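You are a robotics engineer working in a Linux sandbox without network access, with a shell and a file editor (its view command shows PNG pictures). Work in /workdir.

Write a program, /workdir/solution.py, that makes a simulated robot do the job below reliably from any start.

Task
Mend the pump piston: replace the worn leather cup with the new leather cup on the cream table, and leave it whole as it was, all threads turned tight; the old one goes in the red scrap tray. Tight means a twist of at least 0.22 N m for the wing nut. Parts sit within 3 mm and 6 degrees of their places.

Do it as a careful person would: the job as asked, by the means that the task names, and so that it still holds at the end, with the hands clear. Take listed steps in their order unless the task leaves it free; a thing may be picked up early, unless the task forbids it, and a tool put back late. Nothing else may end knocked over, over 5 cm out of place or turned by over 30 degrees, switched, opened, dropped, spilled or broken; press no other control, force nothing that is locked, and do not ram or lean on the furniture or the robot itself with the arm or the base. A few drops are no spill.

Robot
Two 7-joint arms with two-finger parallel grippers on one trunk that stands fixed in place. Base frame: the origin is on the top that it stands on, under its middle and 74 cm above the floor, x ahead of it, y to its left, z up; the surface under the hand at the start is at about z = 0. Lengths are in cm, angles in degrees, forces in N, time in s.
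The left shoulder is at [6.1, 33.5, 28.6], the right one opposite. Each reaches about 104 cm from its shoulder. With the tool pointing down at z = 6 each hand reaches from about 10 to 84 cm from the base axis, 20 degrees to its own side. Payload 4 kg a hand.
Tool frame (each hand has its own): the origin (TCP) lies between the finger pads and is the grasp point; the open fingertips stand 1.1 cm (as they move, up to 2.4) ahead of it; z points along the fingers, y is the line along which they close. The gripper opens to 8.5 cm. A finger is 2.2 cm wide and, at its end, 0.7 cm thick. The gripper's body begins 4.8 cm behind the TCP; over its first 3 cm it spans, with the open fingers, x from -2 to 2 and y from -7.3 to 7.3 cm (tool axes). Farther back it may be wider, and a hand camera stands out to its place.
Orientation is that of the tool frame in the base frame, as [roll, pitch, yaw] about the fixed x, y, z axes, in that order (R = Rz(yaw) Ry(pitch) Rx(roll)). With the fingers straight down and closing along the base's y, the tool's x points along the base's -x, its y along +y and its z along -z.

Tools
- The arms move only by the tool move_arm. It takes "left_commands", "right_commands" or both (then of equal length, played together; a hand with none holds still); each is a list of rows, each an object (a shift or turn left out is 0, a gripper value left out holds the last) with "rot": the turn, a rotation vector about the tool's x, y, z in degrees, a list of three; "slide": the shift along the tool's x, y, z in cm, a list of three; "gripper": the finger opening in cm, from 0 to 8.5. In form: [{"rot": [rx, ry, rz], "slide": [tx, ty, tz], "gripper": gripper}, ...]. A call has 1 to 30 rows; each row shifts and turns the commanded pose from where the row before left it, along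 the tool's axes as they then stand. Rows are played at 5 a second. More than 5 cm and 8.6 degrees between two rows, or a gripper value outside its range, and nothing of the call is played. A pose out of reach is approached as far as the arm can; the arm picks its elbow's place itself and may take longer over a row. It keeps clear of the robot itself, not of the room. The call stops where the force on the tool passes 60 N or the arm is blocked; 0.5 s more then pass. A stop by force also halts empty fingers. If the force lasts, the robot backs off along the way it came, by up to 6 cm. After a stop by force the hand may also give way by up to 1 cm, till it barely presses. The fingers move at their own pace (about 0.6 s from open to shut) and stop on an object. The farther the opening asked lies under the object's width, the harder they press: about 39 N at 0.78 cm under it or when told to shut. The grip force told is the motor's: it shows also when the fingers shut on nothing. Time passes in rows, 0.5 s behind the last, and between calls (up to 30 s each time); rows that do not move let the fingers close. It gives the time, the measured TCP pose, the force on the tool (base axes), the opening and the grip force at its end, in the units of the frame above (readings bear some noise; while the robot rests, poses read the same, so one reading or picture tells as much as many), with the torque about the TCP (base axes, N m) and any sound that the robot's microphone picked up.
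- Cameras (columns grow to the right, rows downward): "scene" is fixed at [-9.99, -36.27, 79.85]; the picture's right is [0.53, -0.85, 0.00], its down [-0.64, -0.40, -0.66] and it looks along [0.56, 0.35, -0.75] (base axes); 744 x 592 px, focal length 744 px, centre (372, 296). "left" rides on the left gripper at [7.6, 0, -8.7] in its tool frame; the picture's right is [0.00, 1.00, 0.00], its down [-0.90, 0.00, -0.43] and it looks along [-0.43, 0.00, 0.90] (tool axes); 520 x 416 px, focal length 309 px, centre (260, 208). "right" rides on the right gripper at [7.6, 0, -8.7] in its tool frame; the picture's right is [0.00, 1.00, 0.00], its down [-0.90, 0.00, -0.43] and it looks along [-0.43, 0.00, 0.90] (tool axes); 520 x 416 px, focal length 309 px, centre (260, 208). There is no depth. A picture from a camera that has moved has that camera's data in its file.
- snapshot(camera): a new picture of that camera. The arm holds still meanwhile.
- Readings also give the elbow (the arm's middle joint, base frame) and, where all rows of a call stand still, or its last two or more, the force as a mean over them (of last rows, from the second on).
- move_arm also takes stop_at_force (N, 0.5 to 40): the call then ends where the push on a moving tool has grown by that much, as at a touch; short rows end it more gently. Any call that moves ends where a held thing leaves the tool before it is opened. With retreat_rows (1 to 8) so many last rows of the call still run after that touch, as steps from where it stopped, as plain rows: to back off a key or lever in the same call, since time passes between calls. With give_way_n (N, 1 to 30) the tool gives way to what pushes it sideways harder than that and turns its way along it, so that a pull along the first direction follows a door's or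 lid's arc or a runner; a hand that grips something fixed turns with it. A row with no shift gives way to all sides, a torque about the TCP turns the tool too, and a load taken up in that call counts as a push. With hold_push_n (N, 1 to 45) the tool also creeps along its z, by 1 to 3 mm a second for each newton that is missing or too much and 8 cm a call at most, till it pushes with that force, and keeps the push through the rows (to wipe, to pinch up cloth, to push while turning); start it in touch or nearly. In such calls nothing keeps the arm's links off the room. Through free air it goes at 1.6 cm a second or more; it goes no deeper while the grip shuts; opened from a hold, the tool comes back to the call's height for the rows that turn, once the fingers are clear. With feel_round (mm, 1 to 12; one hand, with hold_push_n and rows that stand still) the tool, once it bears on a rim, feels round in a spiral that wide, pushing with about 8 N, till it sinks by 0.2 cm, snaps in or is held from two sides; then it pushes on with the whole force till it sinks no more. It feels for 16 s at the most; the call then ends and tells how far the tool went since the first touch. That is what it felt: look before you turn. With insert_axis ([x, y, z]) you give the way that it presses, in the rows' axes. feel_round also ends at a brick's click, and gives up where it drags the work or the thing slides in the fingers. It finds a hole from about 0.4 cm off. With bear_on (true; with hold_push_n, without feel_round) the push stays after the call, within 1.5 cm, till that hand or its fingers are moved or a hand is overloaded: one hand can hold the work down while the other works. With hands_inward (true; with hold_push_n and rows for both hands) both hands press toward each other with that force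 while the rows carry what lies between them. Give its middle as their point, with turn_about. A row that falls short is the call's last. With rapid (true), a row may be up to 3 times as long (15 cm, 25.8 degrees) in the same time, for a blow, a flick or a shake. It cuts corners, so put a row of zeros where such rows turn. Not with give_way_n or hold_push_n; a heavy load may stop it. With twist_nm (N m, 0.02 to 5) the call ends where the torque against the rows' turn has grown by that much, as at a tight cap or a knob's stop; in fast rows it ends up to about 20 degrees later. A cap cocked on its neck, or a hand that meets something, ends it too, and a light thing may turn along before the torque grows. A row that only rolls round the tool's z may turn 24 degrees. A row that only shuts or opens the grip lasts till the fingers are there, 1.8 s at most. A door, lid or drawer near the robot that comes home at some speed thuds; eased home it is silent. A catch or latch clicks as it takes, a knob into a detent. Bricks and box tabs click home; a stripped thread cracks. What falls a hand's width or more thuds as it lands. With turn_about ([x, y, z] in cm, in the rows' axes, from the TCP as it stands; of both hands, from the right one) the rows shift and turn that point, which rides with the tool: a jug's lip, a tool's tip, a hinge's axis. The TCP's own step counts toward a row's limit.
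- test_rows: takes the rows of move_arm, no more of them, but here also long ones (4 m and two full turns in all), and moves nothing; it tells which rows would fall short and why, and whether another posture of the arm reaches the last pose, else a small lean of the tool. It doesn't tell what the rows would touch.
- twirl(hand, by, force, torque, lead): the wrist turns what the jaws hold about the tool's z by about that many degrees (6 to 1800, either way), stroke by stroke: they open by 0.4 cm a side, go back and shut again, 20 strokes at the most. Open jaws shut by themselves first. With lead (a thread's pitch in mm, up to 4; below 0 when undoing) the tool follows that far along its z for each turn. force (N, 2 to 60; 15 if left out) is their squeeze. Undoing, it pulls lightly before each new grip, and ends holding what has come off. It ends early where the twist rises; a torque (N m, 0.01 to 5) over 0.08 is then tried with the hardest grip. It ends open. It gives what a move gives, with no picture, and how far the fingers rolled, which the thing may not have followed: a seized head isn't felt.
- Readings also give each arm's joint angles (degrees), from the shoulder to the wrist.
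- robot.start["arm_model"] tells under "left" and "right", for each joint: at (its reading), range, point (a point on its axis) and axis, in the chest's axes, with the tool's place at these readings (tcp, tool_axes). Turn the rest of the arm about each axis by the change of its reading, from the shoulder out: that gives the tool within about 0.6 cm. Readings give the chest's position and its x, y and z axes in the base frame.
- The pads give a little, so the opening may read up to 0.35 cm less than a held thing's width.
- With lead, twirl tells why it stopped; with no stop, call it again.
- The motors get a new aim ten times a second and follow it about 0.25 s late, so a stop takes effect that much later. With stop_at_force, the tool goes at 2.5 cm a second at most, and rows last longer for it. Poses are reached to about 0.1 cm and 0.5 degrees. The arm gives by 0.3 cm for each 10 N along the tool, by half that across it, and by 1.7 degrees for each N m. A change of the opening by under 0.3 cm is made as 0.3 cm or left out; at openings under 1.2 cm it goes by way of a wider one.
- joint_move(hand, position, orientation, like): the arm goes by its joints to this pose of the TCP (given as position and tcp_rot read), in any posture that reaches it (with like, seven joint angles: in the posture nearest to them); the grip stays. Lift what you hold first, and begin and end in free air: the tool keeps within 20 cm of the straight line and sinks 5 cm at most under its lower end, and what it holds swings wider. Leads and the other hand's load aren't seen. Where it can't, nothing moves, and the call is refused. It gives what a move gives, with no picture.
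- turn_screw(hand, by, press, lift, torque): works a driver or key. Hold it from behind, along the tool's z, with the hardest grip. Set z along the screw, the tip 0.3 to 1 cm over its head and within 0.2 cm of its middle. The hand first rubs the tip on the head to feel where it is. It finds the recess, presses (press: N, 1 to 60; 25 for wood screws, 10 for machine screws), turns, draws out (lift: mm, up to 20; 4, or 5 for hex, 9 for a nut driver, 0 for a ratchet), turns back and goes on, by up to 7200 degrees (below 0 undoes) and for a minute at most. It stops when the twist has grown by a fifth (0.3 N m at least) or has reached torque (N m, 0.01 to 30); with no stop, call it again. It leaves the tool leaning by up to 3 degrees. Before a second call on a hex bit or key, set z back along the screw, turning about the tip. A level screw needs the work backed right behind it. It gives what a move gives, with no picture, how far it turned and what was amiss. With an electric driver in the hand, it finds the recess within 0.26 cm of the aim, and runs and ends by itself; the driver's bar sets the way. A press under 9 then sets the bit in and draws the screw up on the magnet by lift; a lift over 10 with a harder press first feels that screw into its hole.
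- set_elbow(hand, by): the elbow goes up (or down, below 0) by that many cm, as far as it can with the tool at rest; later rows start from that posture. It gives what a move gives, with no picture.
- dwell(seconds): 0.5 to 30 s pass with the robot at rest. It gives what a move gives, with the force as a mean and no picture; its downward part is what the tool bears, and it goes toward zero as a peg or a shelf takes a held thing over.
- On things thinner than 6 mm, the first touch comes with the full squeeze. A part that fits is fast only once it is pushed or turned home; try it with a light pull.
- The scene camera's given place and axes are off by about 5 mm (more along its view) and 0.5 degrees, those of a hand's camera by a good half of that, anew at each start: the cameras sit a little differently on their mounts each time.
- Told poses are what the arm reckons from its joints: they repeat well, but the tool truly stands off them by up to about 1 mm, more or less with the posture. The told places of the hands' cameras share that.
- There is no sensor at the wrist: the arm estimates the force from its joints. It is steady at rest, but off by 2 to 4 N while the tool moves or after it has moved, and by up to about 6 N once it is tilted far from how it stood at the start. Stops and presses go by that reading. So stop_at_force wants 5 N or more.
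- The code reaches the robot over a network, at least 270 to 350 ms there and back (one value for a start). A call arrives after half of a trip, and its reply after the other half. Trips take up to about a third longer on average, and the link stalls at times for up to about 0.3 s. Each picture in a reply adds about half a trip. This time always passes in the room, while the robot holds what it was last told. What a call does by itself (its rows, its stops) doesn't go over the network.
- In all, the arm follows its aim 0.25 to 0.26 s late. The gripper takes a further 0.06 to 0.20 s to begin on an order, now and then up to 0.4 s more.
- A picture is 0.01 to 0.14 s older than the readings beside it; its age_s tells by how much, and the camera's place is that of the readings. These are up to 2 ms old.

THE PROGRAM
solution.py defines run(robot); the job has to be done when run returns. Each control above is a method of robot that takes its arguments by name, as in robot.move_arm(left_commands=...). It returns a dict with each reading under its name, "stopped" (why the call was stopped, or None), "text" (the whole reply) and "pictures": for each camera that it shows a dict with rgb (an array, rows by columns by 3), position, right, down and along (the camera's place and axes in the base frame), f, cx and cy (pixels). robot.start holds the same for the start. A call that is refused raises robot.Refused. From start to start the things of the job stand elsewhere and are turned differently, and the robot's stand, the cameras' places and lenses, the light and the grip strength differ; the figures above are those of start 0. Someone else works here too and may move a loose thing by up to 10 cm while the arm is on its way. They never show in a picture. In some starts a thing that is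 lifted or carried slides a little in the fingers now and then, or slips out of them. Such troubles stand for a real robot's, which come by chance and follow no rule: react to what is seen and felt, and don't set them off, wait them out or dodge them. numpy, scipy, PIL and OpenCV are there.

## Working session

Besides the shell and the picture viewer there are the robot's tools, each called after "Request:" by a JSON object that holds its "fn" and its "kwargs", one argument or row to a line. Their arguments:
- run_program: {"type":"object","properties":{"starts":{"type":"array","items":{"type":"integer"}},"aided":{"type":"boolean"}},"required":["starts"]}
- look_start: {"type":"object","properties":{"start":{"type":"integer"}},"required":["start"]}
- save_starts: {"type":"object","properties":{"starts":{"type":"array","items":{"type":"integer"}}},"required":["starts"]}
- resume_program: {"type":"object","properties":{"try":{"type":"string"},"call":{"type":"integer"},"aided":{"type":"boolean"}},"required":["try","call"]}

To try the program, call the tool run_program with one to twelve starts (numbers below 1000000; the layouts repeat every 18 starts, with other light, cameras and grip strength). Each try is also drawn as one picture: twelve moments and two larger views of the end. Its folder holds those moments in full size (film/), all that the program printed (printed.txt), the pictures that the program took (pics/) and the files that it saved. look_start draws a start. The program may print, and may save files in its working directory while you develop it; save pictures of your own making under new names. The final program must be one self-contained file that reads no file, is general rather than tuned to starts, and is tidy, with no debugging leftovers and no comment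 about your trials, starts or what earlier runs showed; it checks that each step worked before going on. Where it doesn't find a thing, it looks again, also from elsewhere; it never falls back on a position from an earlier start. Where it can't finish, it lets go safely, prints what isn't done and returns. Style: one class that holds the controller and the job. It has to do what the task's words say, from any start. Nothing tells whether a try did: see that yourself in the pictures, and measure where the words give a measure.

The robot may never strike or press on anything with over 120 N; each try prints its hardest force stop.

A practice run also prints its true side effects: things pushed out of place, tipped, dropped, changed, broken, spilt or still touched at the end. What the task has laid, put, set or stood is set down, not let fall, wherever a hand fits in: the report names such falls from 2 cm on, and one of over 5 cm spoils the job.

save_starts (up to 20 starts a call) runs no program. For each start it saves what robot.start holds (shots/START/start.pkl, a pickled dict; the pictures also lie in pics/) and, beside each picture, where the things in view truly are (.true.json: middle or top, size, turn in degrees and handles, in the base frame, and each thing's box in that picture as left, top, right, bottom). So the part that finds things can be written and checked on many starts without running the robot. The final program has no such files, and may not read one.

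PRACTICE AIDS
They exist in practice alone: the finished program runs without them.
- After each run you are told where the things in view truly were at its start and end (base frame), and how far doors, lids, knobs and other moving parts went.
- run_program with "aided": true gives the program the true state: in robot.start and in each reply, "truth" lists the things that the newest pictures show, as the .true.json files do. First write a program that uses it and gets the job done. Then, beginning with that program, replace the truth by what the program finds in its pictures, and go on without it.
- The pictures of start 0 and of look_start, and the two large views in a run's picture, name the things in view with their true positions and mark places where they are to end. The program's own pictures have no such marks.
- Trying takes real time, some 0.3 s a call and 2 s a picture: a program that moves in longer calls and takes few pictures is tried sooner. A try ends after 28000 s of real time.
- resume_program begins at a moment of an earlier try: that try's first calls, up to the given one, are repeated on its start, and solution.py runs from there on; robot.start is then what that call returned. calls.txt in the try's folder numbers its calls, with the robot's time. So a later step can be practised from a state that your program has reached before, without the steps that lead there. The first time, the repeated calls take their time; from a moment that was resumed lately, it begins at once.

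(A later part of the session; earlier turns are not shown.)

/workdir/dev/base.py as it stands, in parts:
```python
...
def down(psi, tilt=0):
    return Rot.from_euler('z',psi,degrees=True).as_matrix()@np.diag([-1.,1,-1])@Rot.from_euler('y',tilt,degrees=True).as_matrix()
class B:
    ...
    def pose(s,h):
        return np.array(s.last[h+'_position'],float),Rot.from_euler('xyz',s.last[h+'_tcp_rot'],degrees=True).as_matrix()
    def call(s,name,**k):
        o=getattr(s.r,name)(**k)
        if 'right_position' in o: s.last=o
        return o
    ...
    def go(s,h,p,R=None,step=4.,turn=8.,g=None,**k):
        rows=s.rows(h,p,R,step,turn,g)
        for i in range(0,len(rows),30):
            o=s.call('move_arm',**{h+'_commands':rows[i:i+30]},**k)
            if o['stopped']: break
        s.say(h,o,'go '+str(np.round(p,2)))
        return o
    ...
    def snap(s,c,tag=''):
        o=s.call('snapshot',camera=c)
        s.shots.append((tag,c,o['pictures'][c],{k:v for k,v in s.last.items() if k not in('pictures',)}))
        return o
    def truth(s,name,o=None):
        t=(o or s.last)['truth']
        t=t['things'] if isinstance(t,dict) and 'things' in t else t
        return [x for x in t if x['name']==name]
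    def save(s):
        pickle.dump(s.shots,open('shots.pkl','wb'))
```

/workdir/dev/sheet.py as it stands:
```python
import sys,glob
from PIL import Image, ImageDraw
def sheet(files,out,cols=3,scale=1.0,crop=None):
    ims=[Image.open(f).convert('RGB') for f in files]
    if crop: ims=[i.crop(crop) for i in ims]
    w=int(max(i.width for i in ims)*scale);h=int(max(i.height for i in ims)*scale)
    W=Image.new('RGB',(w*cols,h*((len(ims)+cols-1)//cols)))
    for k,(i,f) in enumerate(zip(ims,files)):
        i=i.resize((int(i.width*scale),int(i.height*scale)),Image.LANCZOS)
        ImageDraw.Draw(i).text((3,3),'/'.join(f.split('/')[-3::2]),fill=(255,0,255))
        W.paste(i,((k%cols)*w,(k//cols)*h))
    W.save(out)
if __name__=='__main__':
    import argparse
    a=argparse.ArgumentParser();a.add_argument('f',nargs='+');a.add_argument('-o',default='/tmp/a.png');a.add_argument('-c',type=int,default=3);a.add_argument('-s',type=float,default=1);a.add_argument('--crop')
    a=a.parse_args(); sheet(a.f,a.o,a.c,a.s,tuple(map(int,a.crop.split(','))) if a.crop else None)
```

```bash
cd /workdir; cat runs/004_start0/printed.txt | sed 's/STOP None//' | head -62
```

```text
go [43.72 24.55 43.07] | t 1.7 p [43.69, 24.58, 43.02] r [-179.9, 0.1, 180.0] F [-0.3, 0.4, -1.1] M [-0.03, -0.02, -0.07] gap 8.53 gf 0.1 j [-3.6, 11.2, -20.9, 72.1, 4.0, 97.2, 163.5] 
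go [35.  -6.5 20. ] | t 4.1 p [35.04, -6.44, 19.91] r [-179.7, -0.1, 179.8] F [0.1, -0.3, 0.7] M [0.19, 0.06, 0.03] gap 3.97 gf 0.1 j [-0.8, 33.8, -65.6, 103.9, 34.0, 65.3, 103.3] 
go [35.  -6.5 12.2] | t 5.9 p [34.98, -6.45, 12.27] r [179.9, 0.2, -179.7] F [1.0, 0.1, 0.7] M [-0.01, 0.17, 0.12] gap 3.97 gf 0.0 j [3.9, 39.5, -58.3, 111.1, 42.4, 53.8, 96.8] 
grip | t 7.8 p [35.0, -6.58, 12.28] r [-179.9, 0.3, -179.8] F [-0.4, -2.6, 1.0] M [0.07, 0.08, 0.1] gap 2.08 gf 38.7 j [3.9, 39.5, -58.3, 111.1, 42.4, 54.0, 96.8] 
   NUT [35.0, -6.5, 10.6] 0.0 0 [9.6, 11.7]
undo2 | t 9.4 p [35.01, -6.59, 12.28] r [-179.9, 0.0, -177.9] F [-1.3, -2.1, 1.1] M [-0.2, -0.07, -0.06] gap 2.08 gf 39.0 j [3.5, 39.9, -58.9, 110.9, 42.6, 54.4, 98.7] 
   NUT [35.0, -6.5, 10.6] 2.0 0 [9.6, 11.7]
undo2 | t 11.1 p [35.01, -6.59, 12.28] r [-180.0, 0.0, -175.9] F [-1.6, -2.1, 0.2] M [-0.14, -0.01, 0.08] gap 2.08 gf 38.9 j [3.2, 40.2, -59.4, 110.9, 42.9, 54.6, 100.4] 
   NUT [35.0, -6.5, 10.6] 4.0 0 [9.6, 11.7]
undo2 | t 12.8 p [35.01, -6.58, 12.28] r [-179.9, 0.0, -173.9] F [-0.6, -2.2, 0.7] M [-0.08, 0.06, 0.11] gap 2.08 gf 38.7 j [3.1, 40.4, -59.8, 110.9, 43.3, 54.9, 101.9] 
   NUT [35.0, -6.5, 10.6] 6.0 0 [9.6, 11.7]
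undo2 | t 14.4 p [35.01, -6.58, 12.28] r [180.0, 0.0, -172.3] F [-1.3, -3.0, 1.1] M [-0.02, 0.07, 0.04] gap 2.08 gf 38.8 j [2.8, 40.6, -60.3, 110.9, 43.6, 55.1, 103.3] 
   NUT [35.0, -6.5, 10.6] 7.0 0 [9.6, 11.7]
undo2 | t 16.1 p [35.01, -6.59, 12.29] r [180.0, 0.1, -170.0] F [-1.5, -3.6, 1.5] M [-0.08, 0.19, 0.13] gap 2.08 gf 38.7 j [2.6, 40.9, -60.8, 111.0, 44.1, 55.3, 105.0] 
   NUT [35.0, -6.5, 10.6] 10.0 0 [9.6, 11.7]
undo2 | t 17.8 p [35.01, -6.59, 12.29] r [180.0, 0.0, -168.1] F [-0.4, -3.7, 2.2] M [0.08, 0.08, 0.02] gap 2.08 gf 38.9 j [2.3, 41.2, -61.3, 111.0, 44.4, 55.6, 106.7] 
   NUT [35.0, -6.5, 10.6] 12.0 0 [9.6, 11.7]
undo2 | t 19.4 p [35.01, -6.59, 12.29] r [180.0, 0.0, -165.9] F [-0.8, -4.4, 1.1] M [0.14, 0.12, 0.03] gap 2.08 gf 38.9 j [2.1, 41.5, -61.8, 110.9, 44.8, 56.0, 108.6] 
   NUT [35.0, -6.5, 10.6] 14.0 0 [9.6, 11.7]
undo2 | t 21.1 p [35.01, -6.59, 12.29] r [-180.0, 0.1, -163.8] F [-1.1, -3.3, 0.4] M [0.1, 0.09, 0.13] gap 2.08 gf 38.8 j [1.9, 41.8, -62.3, 111.0, 45.3, 56.2, 110.2] 
   NUT [35.0, -6.5, 10.6] 16.0 0 [9.6, 11.7]
tight2 | t 22.8 p [35.01, -6.59, 12.29] r [179.9, 0.0, -165.6] F [-0.3, -4.0, 0.7] M [0.18, 0.21, 0.11] gap 2.08 gf 39.2 j [2.0, 41.6, -61.9, 110.9, 44.8, 56.0, 108.8] 
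   NUT [35.0, -6.5, 10.6] 14.0 0 [9.6, 11.7]
tight2 | t 24.6 p [35.01, -6.59, 12.28] r [179.9, 0.2, -167.7] F [-1.1, -3.6, 1.1] M [0.05, 0.05, -0.04] gap 2.08 gf 38.9 j [2.2, 41.1, -61.3, 111.1, 44.6, 55.4, 106.9] 
   NUT [35.0, -6.5, 10.6] 12.0 0 [9.6, 11.7]
tight2 | t 26.3 p [35.01, -6.59, 12.28] r [179.9, 0.1, -169.7] F [-1.9, -3.8, 0.3] M [0.05, -0.09, 0.1] gap 2.08 gf 38.6 j [2.5, 40.9, -60.9, 111.1, 44.2, 55.2, 105.3] 
   NUT [35.0, -6.5, 10.6] 10.0 0 [9.6, 11.7]
tight2 | t 27.9 p [35.01, -6.59, 12.28] r [179.9, 0.1, -172.0] F [-1.3, -3.1, 0.9] M [0.1, 0.1, 0.13] gap 2.08 gf 38.6 j [2.7, 40.6, -60.3, 111.1, 43.7, 54.9, 103.6] 
   NUT [35.0, -6.5, 10.6] 8.0 0 [9.6, 11.7]
tight2 | t 29.6 p [35.02, -6.59, 12.28] r [179.8, 0.0, -173.8] F [-1.8, -4.0, 0.1] M [0.21, -0.06, 0.08] gap 2.08 gf 38.6 j [2.8, 40.3, -59.9, 111.1, 43.2, 54.6, 102.3] 
   NUT [35.0, -6.5, 10.6] 6.0 0 [9.6, 11.7]
tight2 | t 31.3 p [35.02, -6.6, 12.28] r [179.7, -0.1, -175.5] F [-2.7, -4.2, 0.5] M [0.25, -0.24, 0.14] gap 2.08 gf 38.4 j [2.9, 40.1, -59.5, 111.0, 42.8, 54.3, 100.9] 
   NUT [35.0, -6.5, 10.6] 4.0 0 [9.6, 11.7]
tight2 | t 33.0 p [35.02, -6.6, 12.28] r [179.7, -0.1, -177.7] F [-2.2, -3.8, 1.0] M [0.14, -0.06, 0.13] gap 2.08 gf 39.5 j [3.0, 39.9, -59.0, 111.1, 42.3, 54.0, 99.2] 
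   NUT [35.0, -6.5, 10.6] 2.0 0 [9.6, 11.7]
tight2 | t 34.8 p [35.03, -6.6, 12.28] r [179.6, -0.2, -179.9] F [-1.0, -4.0, 1.7] M [0.11, 0.01, 0.07] gap 2.08 gf 38.9 j [3.2, 39.6, -58.5, 111.1, 41.9, 53.6, 97.6] 
   NUT [35.0, -6.5, 10.6] 0.0 0 [9.6, 11.7]
tight2 | t 36.5 p [35.02, -6.59, 12.27] r [-180.0, 0.0, 178.2] F [-0.3, -3.6, 1.5] M [0.06, 0.14, 0.13] gap 2.08 gf 38.9 j [3.9, 39.3, -57.7, 110.9, 41.6, 53.7, 95.7] 
   NUT [35.0, -6.5, 10.6] -2.0 0 [9.6, 11.7]
tight2 | t 38.2 p [35.02, -6.59, 12.27] r [-179.9, 0.1, 176.4] F [-0.3, -3.0, 1.2] M [-0.1, 0.11, 0.14] gap 2.08 gf 39.2 j [4.3, 39.0, -57.2, 111.0, 41.3, 53.4, 94.2] 
   NUT [35.0, -6.5, 10.6] -3.0 0 [9.6, 11.7]
tight2 | t 39.9 p [35.01, -6.59, 12.27] r [180.0, 0.3, 174.2] F [-0.4, -1.6, 0.1] M [-0.13, 0.12, 0.1] gap 2.08 gf 38.8 j [4.7, 38.5, -56.5, 111.2, 41.0, 52.9, 92.2] 
   NUT [35.0, -6.5, 10.6] -5.0 0 [9.6, 11.7]
tight2 | t 41.6 p [35.02, -6.59, 12.27] r [180.0, 0.0, 172.2] F [-0.7, -3.2, 1.0] M [-0.18, 0.09, 0.09] gap 2.08 gf 38.9 j [4.7, 38.4, -56.2, 111.0, 40.4, 52.8, 90.9] 
   NUT [35.0, -6.5, 10.6] -7.0 0 [9.6, 11.7]
back | t 42.6 p [35.01, -6.59, 12.27] r [180.0, 0.3, -179.9] F [-1.7, -4.2, 1.0] M [-0.09, 0.07, 0.01] gap 2.08 gf 38.7 j [3.9, 39.3, -58.0, 111.2, 42.1, 53.7, 97.0] 
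   NUT [35.0, -6.5, 10.6] 1.0 0 [9.6, 11.7]
undo | t 44.0 p [35.03, -6.56, 12.3] r [-179.9, 0.1, -140.2] F [-0.4, -4.3, 1.5] M [0.0, -0.07, 0.05] gap 2.08 gf 38.7 j [-3.4, 57.3, -82.7, 110.7, 60.9, 73.2, 119.0] 
   NUT [35.0, -6.5, 10.7] 40.0 0 [9.6, 11.7]
twist stop | t 49.7 p [34.98, -6.57, 12.23] r [179.9, 0.1, 139.9] F [-1.2, -3.6, 1.2] M [-0.09, 0.07, -0.07] gap 1.99 gf 38.6 j [0.3, 44.5, -66.6, 111.1, 48.9, 58.9, 50.4] 
   NUT [35.0, -6.5, 10.6] -22.0 0 [9.6, 11.7]
dwell | t 51.6 p [34.98, -6.57, 12.23] r [179.9, 0.1, 139.8] F [-1.3, -2.9, 0.4] M [0.01, 0.02, -0.09] gap 1.99 gf 38.6 j [0.3, 44.5, -66.6, 111.0, 48.8, 58.9, 50.3] 
undo | t 52.9 p [34.99, -6.57, 12.26] r [-180.0, 0.1, 179.9] F [-0.6, -4.4, 1.4] M [-0.08, 0.15, 0.01] gap 1.95 gf 38.7 j [-3.6, 63.6, -89.4, 110.8, 65.3, 80.5, 74.9] 
   NUT [35.0, -6.5, 10.7] 20.0 0 [9.6, 11.7]
twirl | t 66.6 p [35.01, -6.57, 12.25] r [-179.9, 0.2, 163.4] F [0.5, -1.5, 0.3] M [0.29, 0.12, 0.07] gap 3.0 gf 0.2 j [-3.4, 58.3, -83.8, 110.8, 61.7, 74.4, 61.8] STOP the twist at the wrist rose to the torque asked for
     ['fingers rolled: 41.0', 'strokes: 2', 'stopped: the twist at the wrist rose to the torque asked for']
   NUT [35.0, -6.5, 10.6] -33.0 0 [9.6, 11.7]
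twirl | t 131.0 p [35.03, -6.57, 12.36] r [180.0, 0.7, 19.6] F [0.0, -0.4, -0.6] M [0.21, 0.08, 0.04] gap 7.6 gf 0.1 j [17.1, 30.7, -35.0, 110.6, 23.4, 46.5, -45.3] STOP it turns too hard, or the strokes slip, at about 0.67 N m
     ['fingers rolled: -101.0', 'strokes: 6', 'stopped: it turns too hard, or the strokes slip, at about 0.67 N m']
   NUT [35.0, -6.5, 10.6] -3.0 0 [9.6, 11.7]
twirl | t 208.0 p [35.03, -6.59, 12.82] r [179.9, -0.3, -90.3] F [-0.3, 0.0, -0.2] M [0.08, 0.01, 0.07] gap 2.96 gf 0.0 j [-3.0, 53.5, -79.3, 110.1, 57.1, 70.1, 172.3] 
     ['fingers rolled: -970.0', 'strokes: 6']
```

```bash
cd /workdir; cat dev/base.py > solution.py; cat >> solution.py <<'E'
def run(robot):
    b=B(robot); h='right'
    c=np.array(b.truth('wing nut')[0]['centre']); c[2]=0
    b.go('left',b.pose('left')[0]+[0,10,12])
    b.go(h,c+[0,0,20],down(-90),g=7)
    z=12.0
    def mv(rows,tag='',**k):
        o=b.call('move_arm',right_commands=rows,**k)
        t=b.truth('wing nut',o)
        print(tag,o['time'],o[h+'_position'],o[h+'_tcp_rot'],'F',o[h+'_wrist_force'],'M',o[h+'_moment'],o[h+'_finger_gap'],o[h+'_gripper_force'],'NUT',t and (t[0]['centre'],t[0]['yaw'],t[0]['tilt']),o['stopped'],[l for l in o['text'].split('\n') if not l.startswith(('left','right','time','chest'))])
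    b.go(h,c+[0,0,z],down(-90),step=2); b.snap(h)
    mv([{'gripper':0}],'grip'); b.snap(h)
    for i in range(3): mv([{'rot':[0,0,-5]},{},{}],'undo')
    for i in range(26): mv([{'rot':[0,0,5]},{},{}],'tight')
    b.snap(h)
    for i in range(6): mv([{'rot':[0,0,-3]},{},{}],'undo')
    b.save()
E
```

```text
(no output)
```

Request:
{"fn": "run_program", "kwargs": {
  "starts": [0],
  "aided": true
}}

```text
start 0: the program ran to its end; ended at 63 s after 42 calls; force stops 0; side effects: yd pump nut is still touched; picture: runs/005_start0/film.png
truly, at the start (base frame, cm): leather cup middle [35.0, -6.5, 5.0], turned 0.0 degrees; piston spacer middle [35.0, -6.5, 5.7], turned 0.0 degrees; leather cup middle [12.2, -1.9, 0.8], turned -97.0 degrees; brass follower middle [35.0, -6.5, 8.4], turned 0.0 degrees; wing nut middle [35.0, -6.5, 10.6], turned 0.0 degrees; worn leather cup middle [35.0, -6.5, 7.6], turned 0.0 degrees; pump scrap top [62.0, -1.5, 0.4], turned 0.0 degrees; leaflet middle [46.0, 28.8, 13.3], turned -10.0 degrees; red scrap tray middle [62.0, -1.5, 1.2], turned 0.0 degrees
truly, at the end (base frame, cm): leather cup middle [35.0, -6.5, 5.0], turned 0.0 degrees; piston spacer middle [35.0, -6.5, 5.7], turned 0.0 degrees; leather cup middle [12.2, -1.9, 0.8], turned -97.0 degrees; brass follower middle [35.0, -6.5, 8.4], turned 0.0 degrees; wing nut middle [35.0, -6.5, 10.6], turned -29.0 degrees; worn leather cup middle [35.0, -6.5, 7.6], turned 0.0 degrees; pump scrap top [62.0, -1.5, 0.4], turned 0.0 degrees; red scrap tray middle [62.0, -1.5, 1.2], turned 0.0 degrees; leaflet middle [46.0, 28.8, 13.3], turned -10.0 degrees
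[35.11, -6.54, 12.03] [-179.8, -0.5, 25.2] F [0.7, 0.6, -0.2] M [0.06, 0.23, -0.07] 1.95 38.9 NUT ([35.0, -6.5, 10.6], 1.0, 0) None []
tight 39.7 [35.12, -6.55, 12.03] [-179.8, -0.5, 20.2] F [1.3, -0.3, 1.1] M [-0.02, 0.12, -0.01] 1.95 39.0 NUT ([35.0, -6.5, 10.6], -4.0, 0) None []
tight 41.3 [35.12, -6.56, 12.02] [-179.9, -0.5, 15.4] F [0.7, -0.7, 0.4] M [-0.01, -0.01, 0.14] 1.95 38.1 NUT ([35.0, -6.5, 10.6], -8.0, 0) None []
tight 42.9 [35.12, -6.57, 12.02] [-179.9, -0.5, 10.7] F [-0.5, -1.1, 0.6] M [0.1, -0.11, 0.36] 1.91 39.4 NUT ([35.0, -6.5, 10.6], -12.0, 0) None []
tight 44.4 [35.12, -6.59, 12.01] [-179.8, -0.4, 5.6] F [1.3, -1.5, 0.2] M [0.04, 0.15, 0.32] 1.95 38.7 NUT ([35.0, -6.5, 10.6], -16.0, 0) None []
tight 45.9 [35.11, -6.6, 12.01] [-179.7, -0.3, 0.8] F [1.4, -2.4, 0.1] M [-0.05, -0.07, 0.36] 1.95 39.1 NUT ([35.0, -6.5, 10.6], -20.0, 0) None []
tight 47.4 [35.09, -6.6, 12.01] [-179.9, -0.4, -4.0] F [1.5, -3.2, 0.5] M [0.26, 0.04, 0.39] 1.95 38.9 NUT ([35.0, -6.5, 10.6], -23.0, 0) None []
tight 48.9 [35.1, -6.61, 12.01] [-180.0, -0.3, -9.1] F [0.9, -2.8, 0.2] M [0.08, 0.01, 0.42] 1.99 38.7 NUT ([35.0, -6.5, 10.6], -24.0, 0) None []
tight 50.4 [35.1, -6.64, 12.01] [-179.7, 0.0, -14.4] F [-0.2, -4.0, -0.1] M [0.07, 0.0, 0.33] 2.04 38.8 NUT ([35.0, -6.5, 10.6], -29.0, 0) None []
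tight 52.0 [35.09, -6.64, 12.01] [-179.8, -0.3, -19.3] F [-0.4, -4.3, 1.4] M [-0.01, 0.12, 0.33] 2.04 38.6 NUT ([35.0, -6.5, 10.6], -34.0, 0) None []
tight 53.5 [35.08, -6.65, 12.01] [-179.8, -0.3, -24.6] F [0.5, -3.7, 3.2] M [-0.14, 0.27, 0.25] 2.04 38.7 NUT ([35.0, -6.5, 10.6], -38.0, 0) None []
undo 55.6 [35.04, -6.63, 12.01] [-179.8, -0.2, -21.6] F [0.5, -2.3, 0.8] M [-0.26, 0.17, 0.04] 1.99 39.2 NUT ([35.0, -6.5, 10.6], -38.0, 0) None []
undo 57.1 [35.01, -6.61, 12.02] [-179.7, -0.1, -18.8] F [-1.0, -1.9, 1.0] M [-0.01, 0.1, 0.28] 1.95 38.9 NUT ([35.0, -6.5, 10.6], -38.0, 0) None []
undo 58.5 [34.98, -6.6, 12.02] [-179.7, -0.2, -16.1] F [-0.5, -1.9, 1.3] M [-0.08, 0.4, -0.05] 1.95 38.6 NUT ([35.0, -6.5, 10.6], -37.0, 0) None []
undo 60.0 [34.98, -6.59, 12.02] [-179.9, -0.1, -12.8] F [-1.3, -2.0, 0.9] M [-0.07, 0.18, -0.06] 1.91 38.9 NUT ([35.0, -6.5, 10.6], -35.0, 0) None []
undo 61.5 [34.98, -6.59, 12.02] [-179.8, -0.2, -10.1] F [-3.7, -3.0, 1.7] M [-0.12, 0.17, -0.04] 1.91 39.1 NUT ([35.0, -6.5, 10.6], -32.0, 0) None []
undo 62.9 [34.99, -6.59, 12.02] [180.0, -0.1, -6.7] F [-4.0, -3.5, 2.9] M [0.12, 0.19, 0.03] 1.91 38.8 NUT ([35.0, -6.5, 10.6], -29.0, 0) None []
```

```bash
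cd /workdir; cat runs/005_start0/printed.txt | sed 's/STOP None//' | head -26;  python3 dev/sheet.py $(ls runs/005_start0/pics/*right.png | tail -n +2| head -4) -c 3 -s 1.2
```

```text
go [43.72 24.55 43.07] | t 1.7 p [43.69, 24.58, 43.02] r [-179.9, 0.1, 180.0] F [-0.3, 0.4, -1.1] M [-0.03, -0.02, -0.07] gap 8.53 gf 0.1 j [-3.6, 11.2, -20.9, 72.1, 4.0, 97.2, 163.5] 
go [35.  -6.5 20. ] | t 5.1 p [35.0, -6.45, 19.99] r [-179.8, 0.3, 89.7] F [0.6, -0.6, 0.6] M [0.19, 0.08, 0.04] gap 7.03 gf 0.1 j [9.5, 25.3, -45.6, 104.2, 20.8, 59.7, 26.4] 
go [35.  -6.5 12. ] | t 6.7 p [35.07, -6.45, 12.0] r [179.9, 0.0, 90.3] F [-0.4, 0.4, -0.4] M [0.04, 0.03, 0.23] gap 7.03 gf 0.1 j [14.3, 32.2, -39.8, 111.3, 28.3, 46.4, 20.5] 
grip 9.2 [34.99, -6.46, 12.05] [179.9, -0.1, 90.4] F [-2.4, -0.8, 0.7] M [0.04, 0.18, 0.1] 5.17 38.4 NUT ([35.0, -6.5, 10.6], 0.0, 0) None []
undo 11.2 [34.98, -6.46, 12.05] [179.9, -0.1, 95.3] F [-3.5, 0.3, 0.4] M [0.0, 0.01, 0.05] 5.17 38.6 NUT ([35.0, -6.5, 10.6], 5.0, 0) None []
undo 12.8 [34.97, -6.46, 12.05] [179.9, -0.1, 100.2] F [-2.9, -0.2, 1.3] M [0.08, 0.05, 0.09] 5.17 38.9 NUT ([35.0, -6.5, 10.6], 10.0, 0) None []
undo 14.2 [34.96, -6.47, 12.05] [179.9, -0.1, 105.2] F [-3.8, 0.3, 1.9] M [-0.04, 0.01, 0.09] 5.17 38.7 NUT ([35.0, -6.5, 10.6], 15.0, 0) None []
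tight 15.7 [34.97, -6.46, 12.05] [179.9, -0.2, 100.5] F [-3.5, 0.9, 1.2] M [0.03, -0.04, 0.11] 5.17 38.8 NUT ([35.0, -6.5, 10.6], 10.0, 0) None []
tight 17.2 [34.98, -6.46, 12.05] [179.9, -0.2, 95.7] F [-2.9, 0.8, 1.7] M [-0.03, 0.03, 0.11] 5.17 38.8 NUT ([35.0, -6.5, 10.6], 5.0, 0) None []
tight 18.7 [34.99, -6.46, 12.05] [179.9, -0.2, 90.5] F [-3.0, -1.1, 0.3] M [0.26, 0.0, 0.16] 5.17 39.0 NUT ([35.0, -6.5, 10.6], 0.0, 0) None []
tight 20.2 [35.0, -6.46, 12.05] [179.9, -0.2, 85.4] F [-2.8, -0.9, 0.5] M [0.12, 0.0, 0.24] 5.17 39.0 NUT ([35.0, -6.5, 10.6], -5.0, 0) None []
tight 21.7 [35.01, -6.46, 12.04] [179.9, -0.1, 80.5] F [-4.7, -2.6, 2.4] M [0.3, -0.12, 0.26] 5.17 39.1 NUT ([35.0, -6.5, 10.6], -10.0, 0) None []
tight 23.1 [35.02, -6.46, 12.04] [179.9, 0.0, 75.3] F [-1.4, -1.5, 0.2] M [0.2, 0.35, 0.1] 5.17 38.6 NUT ([35.0, -6.5, 10.6], -15.0, 0) None []
tight 24.6 [35.03, -6.47, 12.04] [180.0, -0.2, 70.4] F [-3.3, -2.0, 0.1] M [0.01, -0.38, -0.08] 5.17 38.5 NUT ([35.0, -6.5, 10.6], -20.0, 0) None []
tight 26.1 [35.04, -6.47, 12.03] [-180.0, -0.3, 65.4] F [-3.0, -3.4, 2.5] M [0.25, 0.46, 0.16] 5.17 39.2 NUT ([35.0, -6.5, 10.6], -25.0, 0) None []
tight 27.6 [35.06, -6.49, 12.0] [-179.9, -0.2, 60.8] F [-2.6, -2.5, 2.3] M [0.18, 0.52, 0.31] 5.17 39.0 NUT ([35.0, -6.5, 10.6], -29.0, 0) None []
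tight 29.1 [35.1, -6.41, 12.01] [-179.9, -0.2, 56.3] F [-0.5, 0.5, 0.3] M [-0.29, -0.52, 0.41] 5.21 38.9 NUT ([35.0, -6.5, 10.6], -30.0, 0) None []
tight 30.6 [35.09, -6.46, 12.0] [-179.9, -0.3, 50.9] F [0.0, -1.4, 1.4] M [0.37, 0.2, 0.41] 5.21 38.4 NUT ([35.0, -6.5, 10.6], -30.0, 0) None []
tight 32.1 [35.12, -6.45, 11.99] [-179.9, -0.5, 45.7] F [2.4, 0.7, 0.3] M [0.09, -0.12, 0.21] 5.17 36.6 NUT ([35.0, -6.5, 10.6], -30.0, 0) None []
tight 33.7 [35.09, -6.5, 11.98] [-179.8, -0.4, 40.5] F [0.1, -1.5, 1.0] M [0.27, 0.18, 0.18] 5.04 33.2 NUT ([35.0, -6.5, 10.6], -30.0, 0) None []
tight 35.7 [35.78, -6.72, 12.18] [-180.0, -0.9, 34.4] F [11.5, -3.9, 0.3] M [-0.11, -0.11, -0.15] 3.23 37.7 NUT ([35.0, -6.5, 10.6], -17.0, 0) None []
tight 36.8 [35.11, -6.53, 12.03] [-179.8, -0.5, 30.3] F [1.4, -0.7, 0.7] M [0.04, 0.2, -0.01] 1.95 21.1 NUT ([35.0, -6.5, 10.6], 6.0, 0) stopped in row 2 (right hand): the held thing left the tool; the commanded pose is now the measured one ['stopped in row 2 (right hand): the held thing left the tool; the commanded pose is now the measured one']
tight 38.2 [35.11, -6.54, 12.03] [-179.8, -0.5, 25.2] F [0.7, 0.6, -0.2] M [0.06, 0.23, -0.07] 1.95 38.9 NUT ([35.0, -6.5, 10.6], 1.0, 0) None []
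tight 39.7 [35.12, -6.55, 12.03] [-179.8, -0.5, 20.2] F [1.3, -0.3, 1.1] M [-0.02, 0.12, -0.01] 1.95 39.0 NUT ([35.0, -6.5, 10.6], -4.0, 0) None []
tight 41.3 [35.12, -6.56, 12.02] [-179.9, -0.5, 15.4] F [0.7, -0.7, 0.4] M [-0.01, -0.01, 0.14] 1.95 38.1 NUT ([35.0, -6.5, 10.6], -8.0, 0) None []
tight 42.9 [35.12, -6.57, 12.02] [-179.9, -0.5, 10.7] F [-0.5, -1.1, 0.6] M [0.1, -0.11, 0.36] 1.91 39.4 NUT ([35.0, -6.5, 10.6], -12.0, 0) None []
```

View /tmp/a.png

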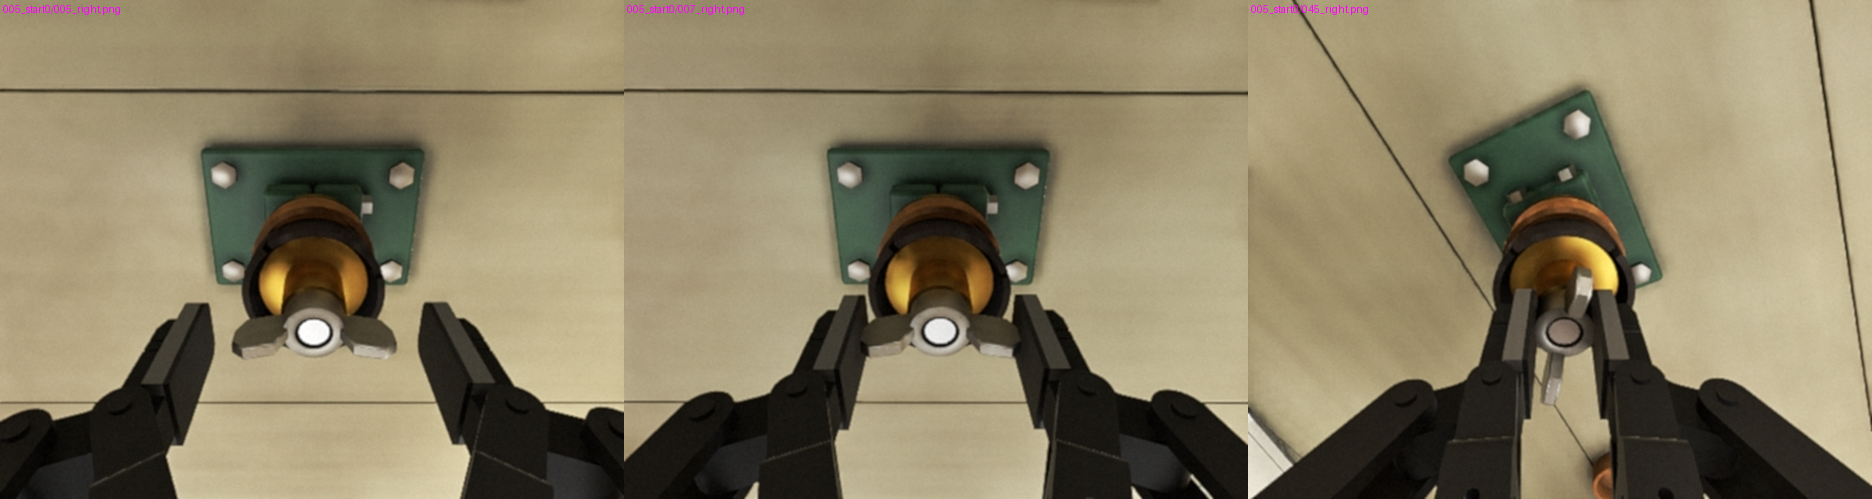

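```bash
cd /workdir; cat dev/base.py > solution.py; cat >> solution.py <<'E'
def run(robot):
    b=B(robot); h='right'
    c=np.array(b.truth('wing nut')[0]['centre']); c[2]=0
    b.go('left',b.pose('left')[0]+[0,10,12])
    b.go(h,c+[0,0,20],down(0),g=2.5)
    z=12.2
    def mv(rows,tag='',**k):
        o=b.call('move_arm',right_commands=rows,**k)
        t=b.truth('wing nut',o)
        print(tag,o['time'],o[h+'_position'],o[h+'_tcp_rot'],'F',o[h+'_wrist_force'],'M',o[h+'_moment'],o[h+'_finger_gap'],o[h+'_gripper_force'],'NUT',t and (t[0]['centre'],t[0]['yaw'],t[0]['tilt']),o['stopped'] or '',[l for l in o['text'].split('\n') if not l.startswith(('left','right','time','chest'))] or '')
    b.go(h,c+[0,0,z],down(0),step=2); b.snap(h)
    mv([{'rot':[0,0,-8]}]*4,'undo')
    for i in range(6): mv([{'rot':[0,0,-3]}],'undo')
    b.snap(h)
    mv([{'rot':[0,0,10]}]*8,'tight')
    for i in range(24): mv([{'rot':[0,0,5]}],'tight')
    b.snap(h)
    mv([{'gripper':5}],'open')
    b.save()
E
```

```text
(no output)
```

Request:
{"fn": "run_program", "kwargs": {
  "starts": [0],
  "aided": true
}}

```text
start 0: the program ran to its end; ended at 52 s after 39 calls; force stops 0; side effects: none; picture: runs/006_start0/film.png
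truly, at the start (base frame, cm): leather cup middle [35.0, -6.5, 5.0], turned 0.0 degrees; piston spacer middle [35.0, -6.5, 5.7], turned 0.0 degrees; leather cup middle [12.2, -1.9, 0.8], turned -97.0 degrees; brass follower middle [35.0, -6.5, 8.4], turned 0.0 degrees; wing nut middle [35.0, -6.5, 10.6], turned 0.0 degrees; worn leather cup middle [35.0, -6.5, 7.6], turned 0.0 degrees; pump scrap top [62.0, -1.5, 0.4], turned 0.0 degrees; leaflet middle [46.0, 28.8, 13.3], turned -10.0 degrees; red scrap tray middle [62.0, -1.5, 1.2], turned 0.0 degrees
truly, at the end (base frame, cm): leather cup middle [35.0, -6.5, 5.0], turned 0.0 degrees; piston spacer middle [35.0, -6.5, 5.7], turned 0.0 degrees; leather cup middle [12.2, -1.9, 0.8], turned -97.0 degrees; brass follower middle [35.0, -6.5, 8.4], turned 0.0 degrees; wing nut middle [35.0, -6.5, 10.6], turned -88.0 degrees; worn leather cup middle [35.0, -6.5, 7.6], turned 0.0 degrees; pump scrap top [62.0, -1.5, 0.4], turned 0.0 degrees; red scrap tray middle [62.0, -1.5, 1.2], turned 0.0 degrees; leaflet middle [46.0, 28.8, 13.3], turned -10.0 degrees
([35.0, -6.5, 10.6], -37.0, 0) stopped in row 1 (right hand): the held thing left the tool; the commanded pose is now the measured one ['stopped in row 1 (right hand): the held thing left the tool; the commanded pose is now the measured one']
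tight 31.5 [34.88, -6.49, 12.22] [-179.9, 0.0, 102.0] F [-3.0, -2.7, 0.7] M [0.11, 0.12, 0.88] 2.35 27.4 NUT ([35.0, -6.5, 10.6], -39.0, 0)  
tight 33.0 [34.91, -6.55, 12.19] [-179.9, 0.1, 96.3] F [-1.7, -4.3, -0.1] M [0.08, 0.2, 0.69] 2.73 18.2 NUT ([35.0, -6.5, 10.6], -40.0, 0)  
tight 34.3 [34.9, -6.54, 12.19] [179.9, 0.0, 93.3] F [-1.2, -4.0, 0.7] M [-0.14, -0.06, 1.55] 2.79 18.6 NUT ([35.0, -6.5, 10.6], -42.0, 0)  
tight 35.4 [34.9, -6.53, 12.19] [179.9, -0.1, 88.6] F [-0.4, -4.3, 0.8] M [-0.3, -0.02, 1.73] 2.79 20.0 NUT ([35.0, -6.5, 10.6], -46.0, 0)  
tight 37.0 [34.88, -6.51, 12.17] [179.7, 0.0, 83.6] F [-1.6, -2.6, 0.3] M [-0.32, -0.27, 1.51] 2.92 21.1 NUT ([35.0, -6.5, 10.6], -50.0, 0)  
tight 38.5 [34.88, -6.45, 12.14] [179.9, 0.0, 79.2] F [-1.5, -2.5, -0.4] M [-0.37, -0.4, 1.7] 3.04 21.2 NUT ([35.0, -6.5, 10.6], -53.0, 0)  
tight 39.7 [34.87, -6.42, 12.12] [179.8, 0.0, 75.2] F [-2.0, -4.8, -0.2] M [0.31, -0.2, 2.53] 3.15 24.6 NUT ([35.0, -6.5, 10.6], -55.0, 0)  
tight 41.5 [34.88, -6.42, 12.1] [179.9, -0.3, 69.9] F [-0.4, -4.5, 0.4] M [-0.26, -0.36, 2.25] 3.23 24.5 NUT ([35.0, -6.5, 10.6], -60.0, 0)  
tight 42.5 [34.89, -6.41, 12.09] [179.8, -0.3, 66.0] F [-1.5, -4.1, 0.2] M [-0.29, -0.39, 2.67] 3.28 26.3 NUT ([35.0, -6.5, 10.6], -63.0, 0)  
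tight 44.1 [34.9, -6.42, 12.07] [-180.0, -0.3, 60.7] F [-0.8, -5.6, 1.2] M [1.04, 0.23, 2.97] 3.36 39.1 NUT ([35.0, -6.5, 10.6], -67.0, 0)  
tight 45.2 [34.91, -6.41, 12.05] [179.9, -0.5, 56.5] F [1.6, -5.8, 0.8] M [0.8, 0.29, 3.15] 3.44 38.1 NUT ([35.0, -6.5, 10.6], -71.0, 0)  
tight 46.2 [34.92, -6.41, 12.03] [180.0, -0.4, 51.8] F [1.6, -5.2, 0.1] M [-0.01, 0.02, 3.28] 3.49 38.8 NUT ([35.0, -6.5, 10.6], -75.0, 0)  
tight 47.4 [34.91, -6.4, 12.04] [179.9, -0.4, 47.1] F [1.8, -6.5, 0.6] M [1.33, 0.43, 3.66] 3.57 38.8 NUT ([35.0, -6.5, 10.6], -79.0, 0)  
tight 48.6 [34.92, -6.38, 12.03] [179.9, -0.2, 42.4] F [-0.6, -3.0, 0.3] M [-0.6, -0.04, 3.49] 3.63 38.9 NUT ([35.0, -6.5, 10.6], -83.0, 0)  
tight 49.7 [34.94, -6.38, 12.02] [-179.9, -0.2, 38.0] F [-1.7, -4.3, -0.3] M [1.16, 0.1, 4.08] 3.72 38.9 NUT ([35.0, -6.5, 10.6], -87.0, 0)  
open 51.7 [35.11, -6.39, 12.28] [-179.9, -0.2, 30.3] F [0.4, -0.7, -0.5] M [0.09, 0.08, 0.05] 5.0 0.0 NUT ([35.0, -6.5, 10.6], -88.0, 0)
```

```bash
cd /workdir; cat runs/006_start0/printed.txt | sed 's/STOP None//' | head -22;  python3 dev/sheet.py $(ls runs/006_start0/pics/*right.png | tail -n +2| head -4) -c 3 -s 1.2
```

```text
go [43.72 24.55 43.07] | t 1.7 p [43.69, 24.58, 43.02] r [-179.9, 0.1, 180.0] F [-0.3, 0.4, -1.1] M [-0.03, -0.02, -0.07] gap 8.53 gf 0.1 j [-3.6, 11.2, -20.9, 72.1, 4.0, 97.2, 163.5] 
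go [35.  -6.5 20. ] | t 4.1 p [35.04, -6.44, 19.91] r [-179.6, -0.1, 179.7] F [0.1, -0.4, 0.6] M [0.2, 0.05, 0.03] gap 2.48 gf 0.1 j [-0.8, 33.9, -65.6, 103.9, 34.0, 65.4, 103.2] 
go [35.  -6.5 12.2] | t 5.8 p [34.97, -6.43, 12.25] r [179.5, 0.0, -179.7] F [0.3, 0.0, 1.1] M [0.07, 0.06, 0.17] gap 2.48 gf 0.0 j [3.4, 39.6, -58.6, 111.2, 42.3, 53.5, 97.1] 
undo 8.0 [34.99, -6.44, 12.27] [179.7, 0.2, -147.7] F [0.3, 0.1, 0.4] M [0.05, 0.03, 0.14] 2.48 0.0 NUT ([35.0, -6.5, 10.6], 0.0, 0)  
undo 9.2 [34.99, -6.47, 12.27] [179.7, 0.3, -144.6] F [-0.5, -1.1, 0.9] M [0.12, -0.06, 0.08] 2.48 0.1 NUT ([35.0, -6.5, 10.6], 0.0, 0)  
undo 10.2 [34.97, -6.52, 12.28] [179.9, 0.2, -142.0] F [0.1, -0.8, 1.0] M [-0.09, 0.16, 0.02] 2.52 0.8 NUT ([35.0, -6.5, 10.6], 0.0, 0)  
undo 11.4 [35.01, -6.53, 12.27] [179.9, 0.1, -139.0] F [-0.7, -1.5, -0.4] M [-0.22, 0.07, 0.1] 2.52 1.3 NUT ([35.0, -6.5, 10.6], 2.0, 0)  
undo 12.5 [35.01, -6.57, 12.28] [-179.9, 0.0, -136.2] F [-0.8, -3.1, 1.4] M [-0.16, 0.11, 0.01] 2.52 1.2 NUT ([35.0, -6.5, 10.6], 3.0, 0)  
undo 13.5 [35.04, -6.49, 12.26] [179.9, 0.3, -133.0] F [-0.5, -1.6, 0.9] M [-0.07, -0.02, 0.06] 2.52 0.6 NUT ([35.0, -6.5, 10.6], 10.0, 0)  
undo 14.6 [35.03, -6.55, 12.24] [-179.9, 0.2, -130.1] F [0.3, -2.2, -0.8] M [-0.09, -0.05, -0.02] 2.52 1.3 NUT ([35.0, -6.5, 10.6], 10.0, 0)  
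tight 17.6 [35.02, -6.58, 12.21] [179.5, -0.1, 150.0] F [0.6, -1.7, -0.6] M [-0.06, -0.04, 0.08] 2.52 1.0 NUT ([35.0, -6.5, 10.6], 10.0, 0)  
tight 18.6 [35.01, -6.56, 12.21] [179.7, 0.2, 145.3] F [0.6, -2.1, 0.1] M [-0.06, 0.05, 0.09] 2.52 1.2 NUT ([35.0, -6.5, 10.6], 6.0, 0)  
tight 19.8 [35.01, -6.53, 12.2] [179.8, 0.2, 140.5] F [0.5, -2.3, -0.1] M [-0.01, 0.12, 0.09] 2.52 0.7 NUT ([35.0, -6.5, 10.6], -1.0, 0)  
tight 20.8 [35.01, -6.58, 12.2] [-180.0, 0.1, 135.5] F [0.4, -2.8, 0.7] M [-0.07, 0.26, 0.04] 2.52 1.1 NUT ([35.0, -6.5, 10.6], -4.0, 0)  
tight 21.9 [35.01, -6.59, 12.19] [179.8, -0.1, 130.1] F [-1.3, -2.5, -0.5] M [-0.08, 0.02, 0.14] 2.56 1.1 NUT ([35.0, -6.5, 10.6], -9.0, 0)  
tight 23.0 [35.02, -6.59, 12.2] [-180.0, 0.1, 125.5] F [0.5, -4.1, -2.1] M [0.09, 0.09, 0.29] 2.65 3.9 NUT ([35.0, -6.5, 10.6], -12.0, 0)  
tight 24.6 [34.93, -6.58, 12.24] [179.9, -0.1, 120.7] F [-0.9, -3.8, 0.4] M [0.03, 0.05, 0.27] 2.44 9.7 NUT ([35.0, -6.5, 10.6], -19.0, 0)  
tight 25.8 [34.91, -6.57, 12.24] [179.7, -0.3, 115.6] F [-1.6, -3.3, -0.1] M [0.05, -0.01, 0.23] 2.31 7.3 NUT ([35.0, -6.5, 10.6], -26.0, 0)  
tight 26.8 [34.93, -6.57, 12.24] [180.0, 0.0, 111.3] F [-1.7, -2.2, 0.3] M [-0.03, -0.03, 0.58] 2.44 9.5 NUT ([35.0, -6.5, 10.6], -29.0, 0)  
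tight 29.9 [34.94, -6.44, 12.23] [180.0, -0.2, 105.4] F [-3.5, -2.2, 1.0] M [-0.04, -0.02, 0.18] 2.52 1.5 NUT ([35.0, -6.5, 10.6], -37.0, 0) stopped in row 1 (right hand): the held thing left the tool; the commanded pose is now the measured one ['stopped in row 1 (right hand): the held thing left the tool; the commanded pose is now the measured one']
tight 31.5 [34.88, -6.49, 12.22] [-179.9, 0.0, 102.0] F [-3.0, -2.7, 0.7] M [0.11, 0.12, 0.88] 2.35 27.4 NUT ([35.0, -6.5, 10.6], -39.0, 0)  
tight 33.0 [34.91, -6.55, 12.19] [-179.9, 0.1, 96.3] F [-1.7, -4.3, -0.1] M [0.08, 0.2, 0.69] 2.73 18.2 NUT ([35.0, -6.5, 10.6], -40.0, 0)  
```

View /tmp/a.png

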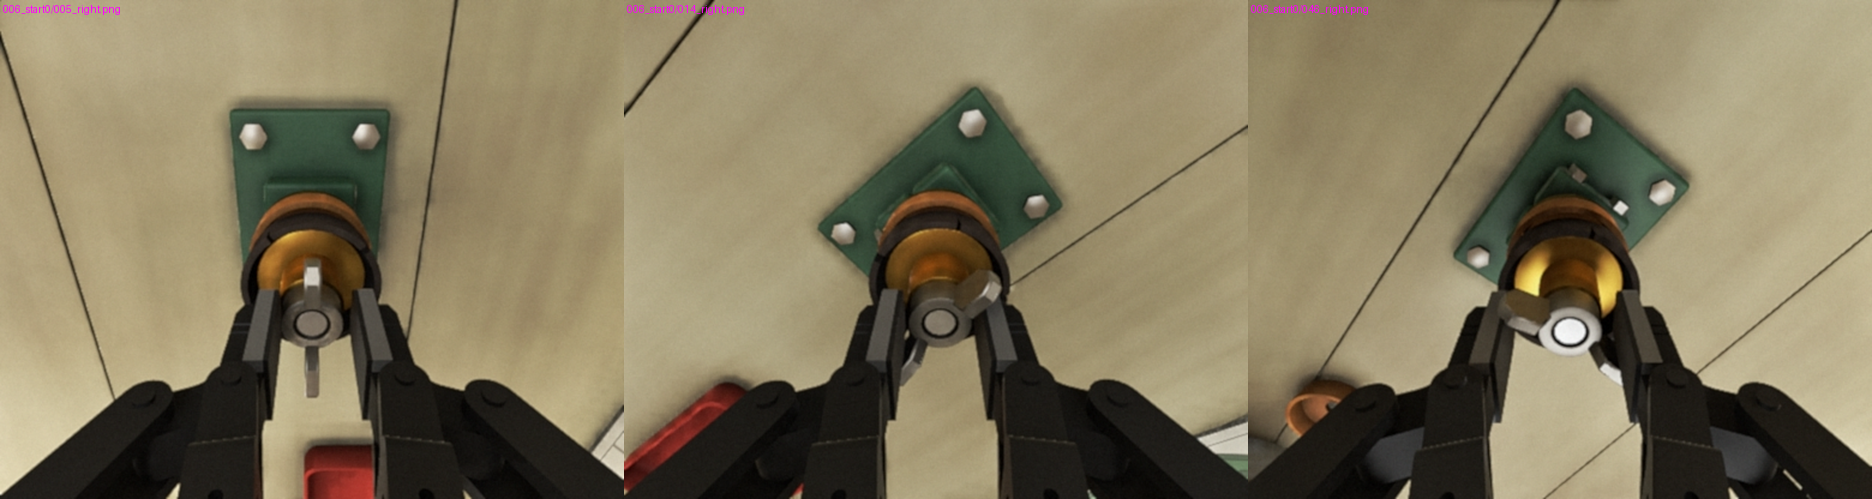

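```bash
cd /workdir; cat >> dev/base.py <<'E'
    def tr(s,name,o=None,zmax=99,zmin=-1):
        t=[x for x in s.truth(name,o) if zmin<x['centre'][2]<zmax]
        return t[0] if t else None
    def mv(s,h,rows,tag='',watch=None,**k):
        o=s.call('move_arm',**{h+'_commands':rows},**k)
        w=[(t['centre'],t['yaw'],t['tilt']) for t in s.truth(watch,o)] if watch else ''
        print(tag,o['time'],o[h+'_position'],o[h+'_tcp_rot'],'F',o[h+'_wrist_force'],'M',o[h+'_moment'],o[h+'_finger_gap'],o[h+'_gripper_force'],'j2',o[h+'_joint angles'][1],w,[l for l in o['text'].split('\n') if not l.startswith(('left','right','time','chest'))] or '')
        return o
    def to(s,h,p,R=None,tag='to',watch=None,step=4.,turn=8.,g=None,fine=0,**k):
        rows=s.rows(h,p,R,step,turn,g)
        for i in range(0,len(rows),30):
            o=s.mv(h,rows[i:i+30],tag,watch,**k)
            if o['stopped']: return o
        for i in range(fine):
            if np.linalg.norm(s.pose(h)[0]-p)<0.04: break
            o=s.mv(h,s.rows(h,p,R),tag+' fine',watch)
        return o
E
cat dev/base.py > solution.py; cat >> solution.py <<'E'
def run(robot):
    b=B(robot); h='right'; N='wing nut'
    c=np.array(b.truth(N)[0]['centre']); c[2]=0
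    b.go('left',b.pose('left')[0]+[0,10,12])
    b.to(h,c+[0,0,20],down(-90),g=4)
    b.to(h,c+[0,0,20],down(-180))
    z=12.2
    b.to(h,c+[0,0,z],down(-180),fine=1)
    for k in range(20):
        b.mv(h,[{'gripper':0}]+[{'rot':[0,0,-12],'slide':[0,0,-0.0875/15]}]*15,f'stroke{k}',N)
        if k>=4:
            z0=b.pose(h)[0][2]
            b.mv(h,[{'slide':[0,0,-0.1]}]*2,'pull',N)
            if b.pose(h)[0][2]-z0>0.15 and b.last['right_wrist_force'][2]>-3:
                print('free'); break
            b.mv(h,[{'slide':[0,0,0.2]},{'gripper':6.5}]+[{'rot':[0,0,12]}]*15,'back',N)
        else:
            b.mv(h,[{'gripper':6.5}]+[{'rot':[0,0,12]}]*15,'back',N)
        z+=0.0875
        b.to(h,c+[0,0,z],down(-180))
    b.snap(h)
    b.to(h,b.pose(h)[0]+[0,0,1],tag='lift',watch=N,step=0.5); b.snap(h)
    b.to(h,b.pose(h)[0]+[0,0,3],tag='lift',watch=N); b.snap(h)
    b.save()
E
```

```text
(no output)
```

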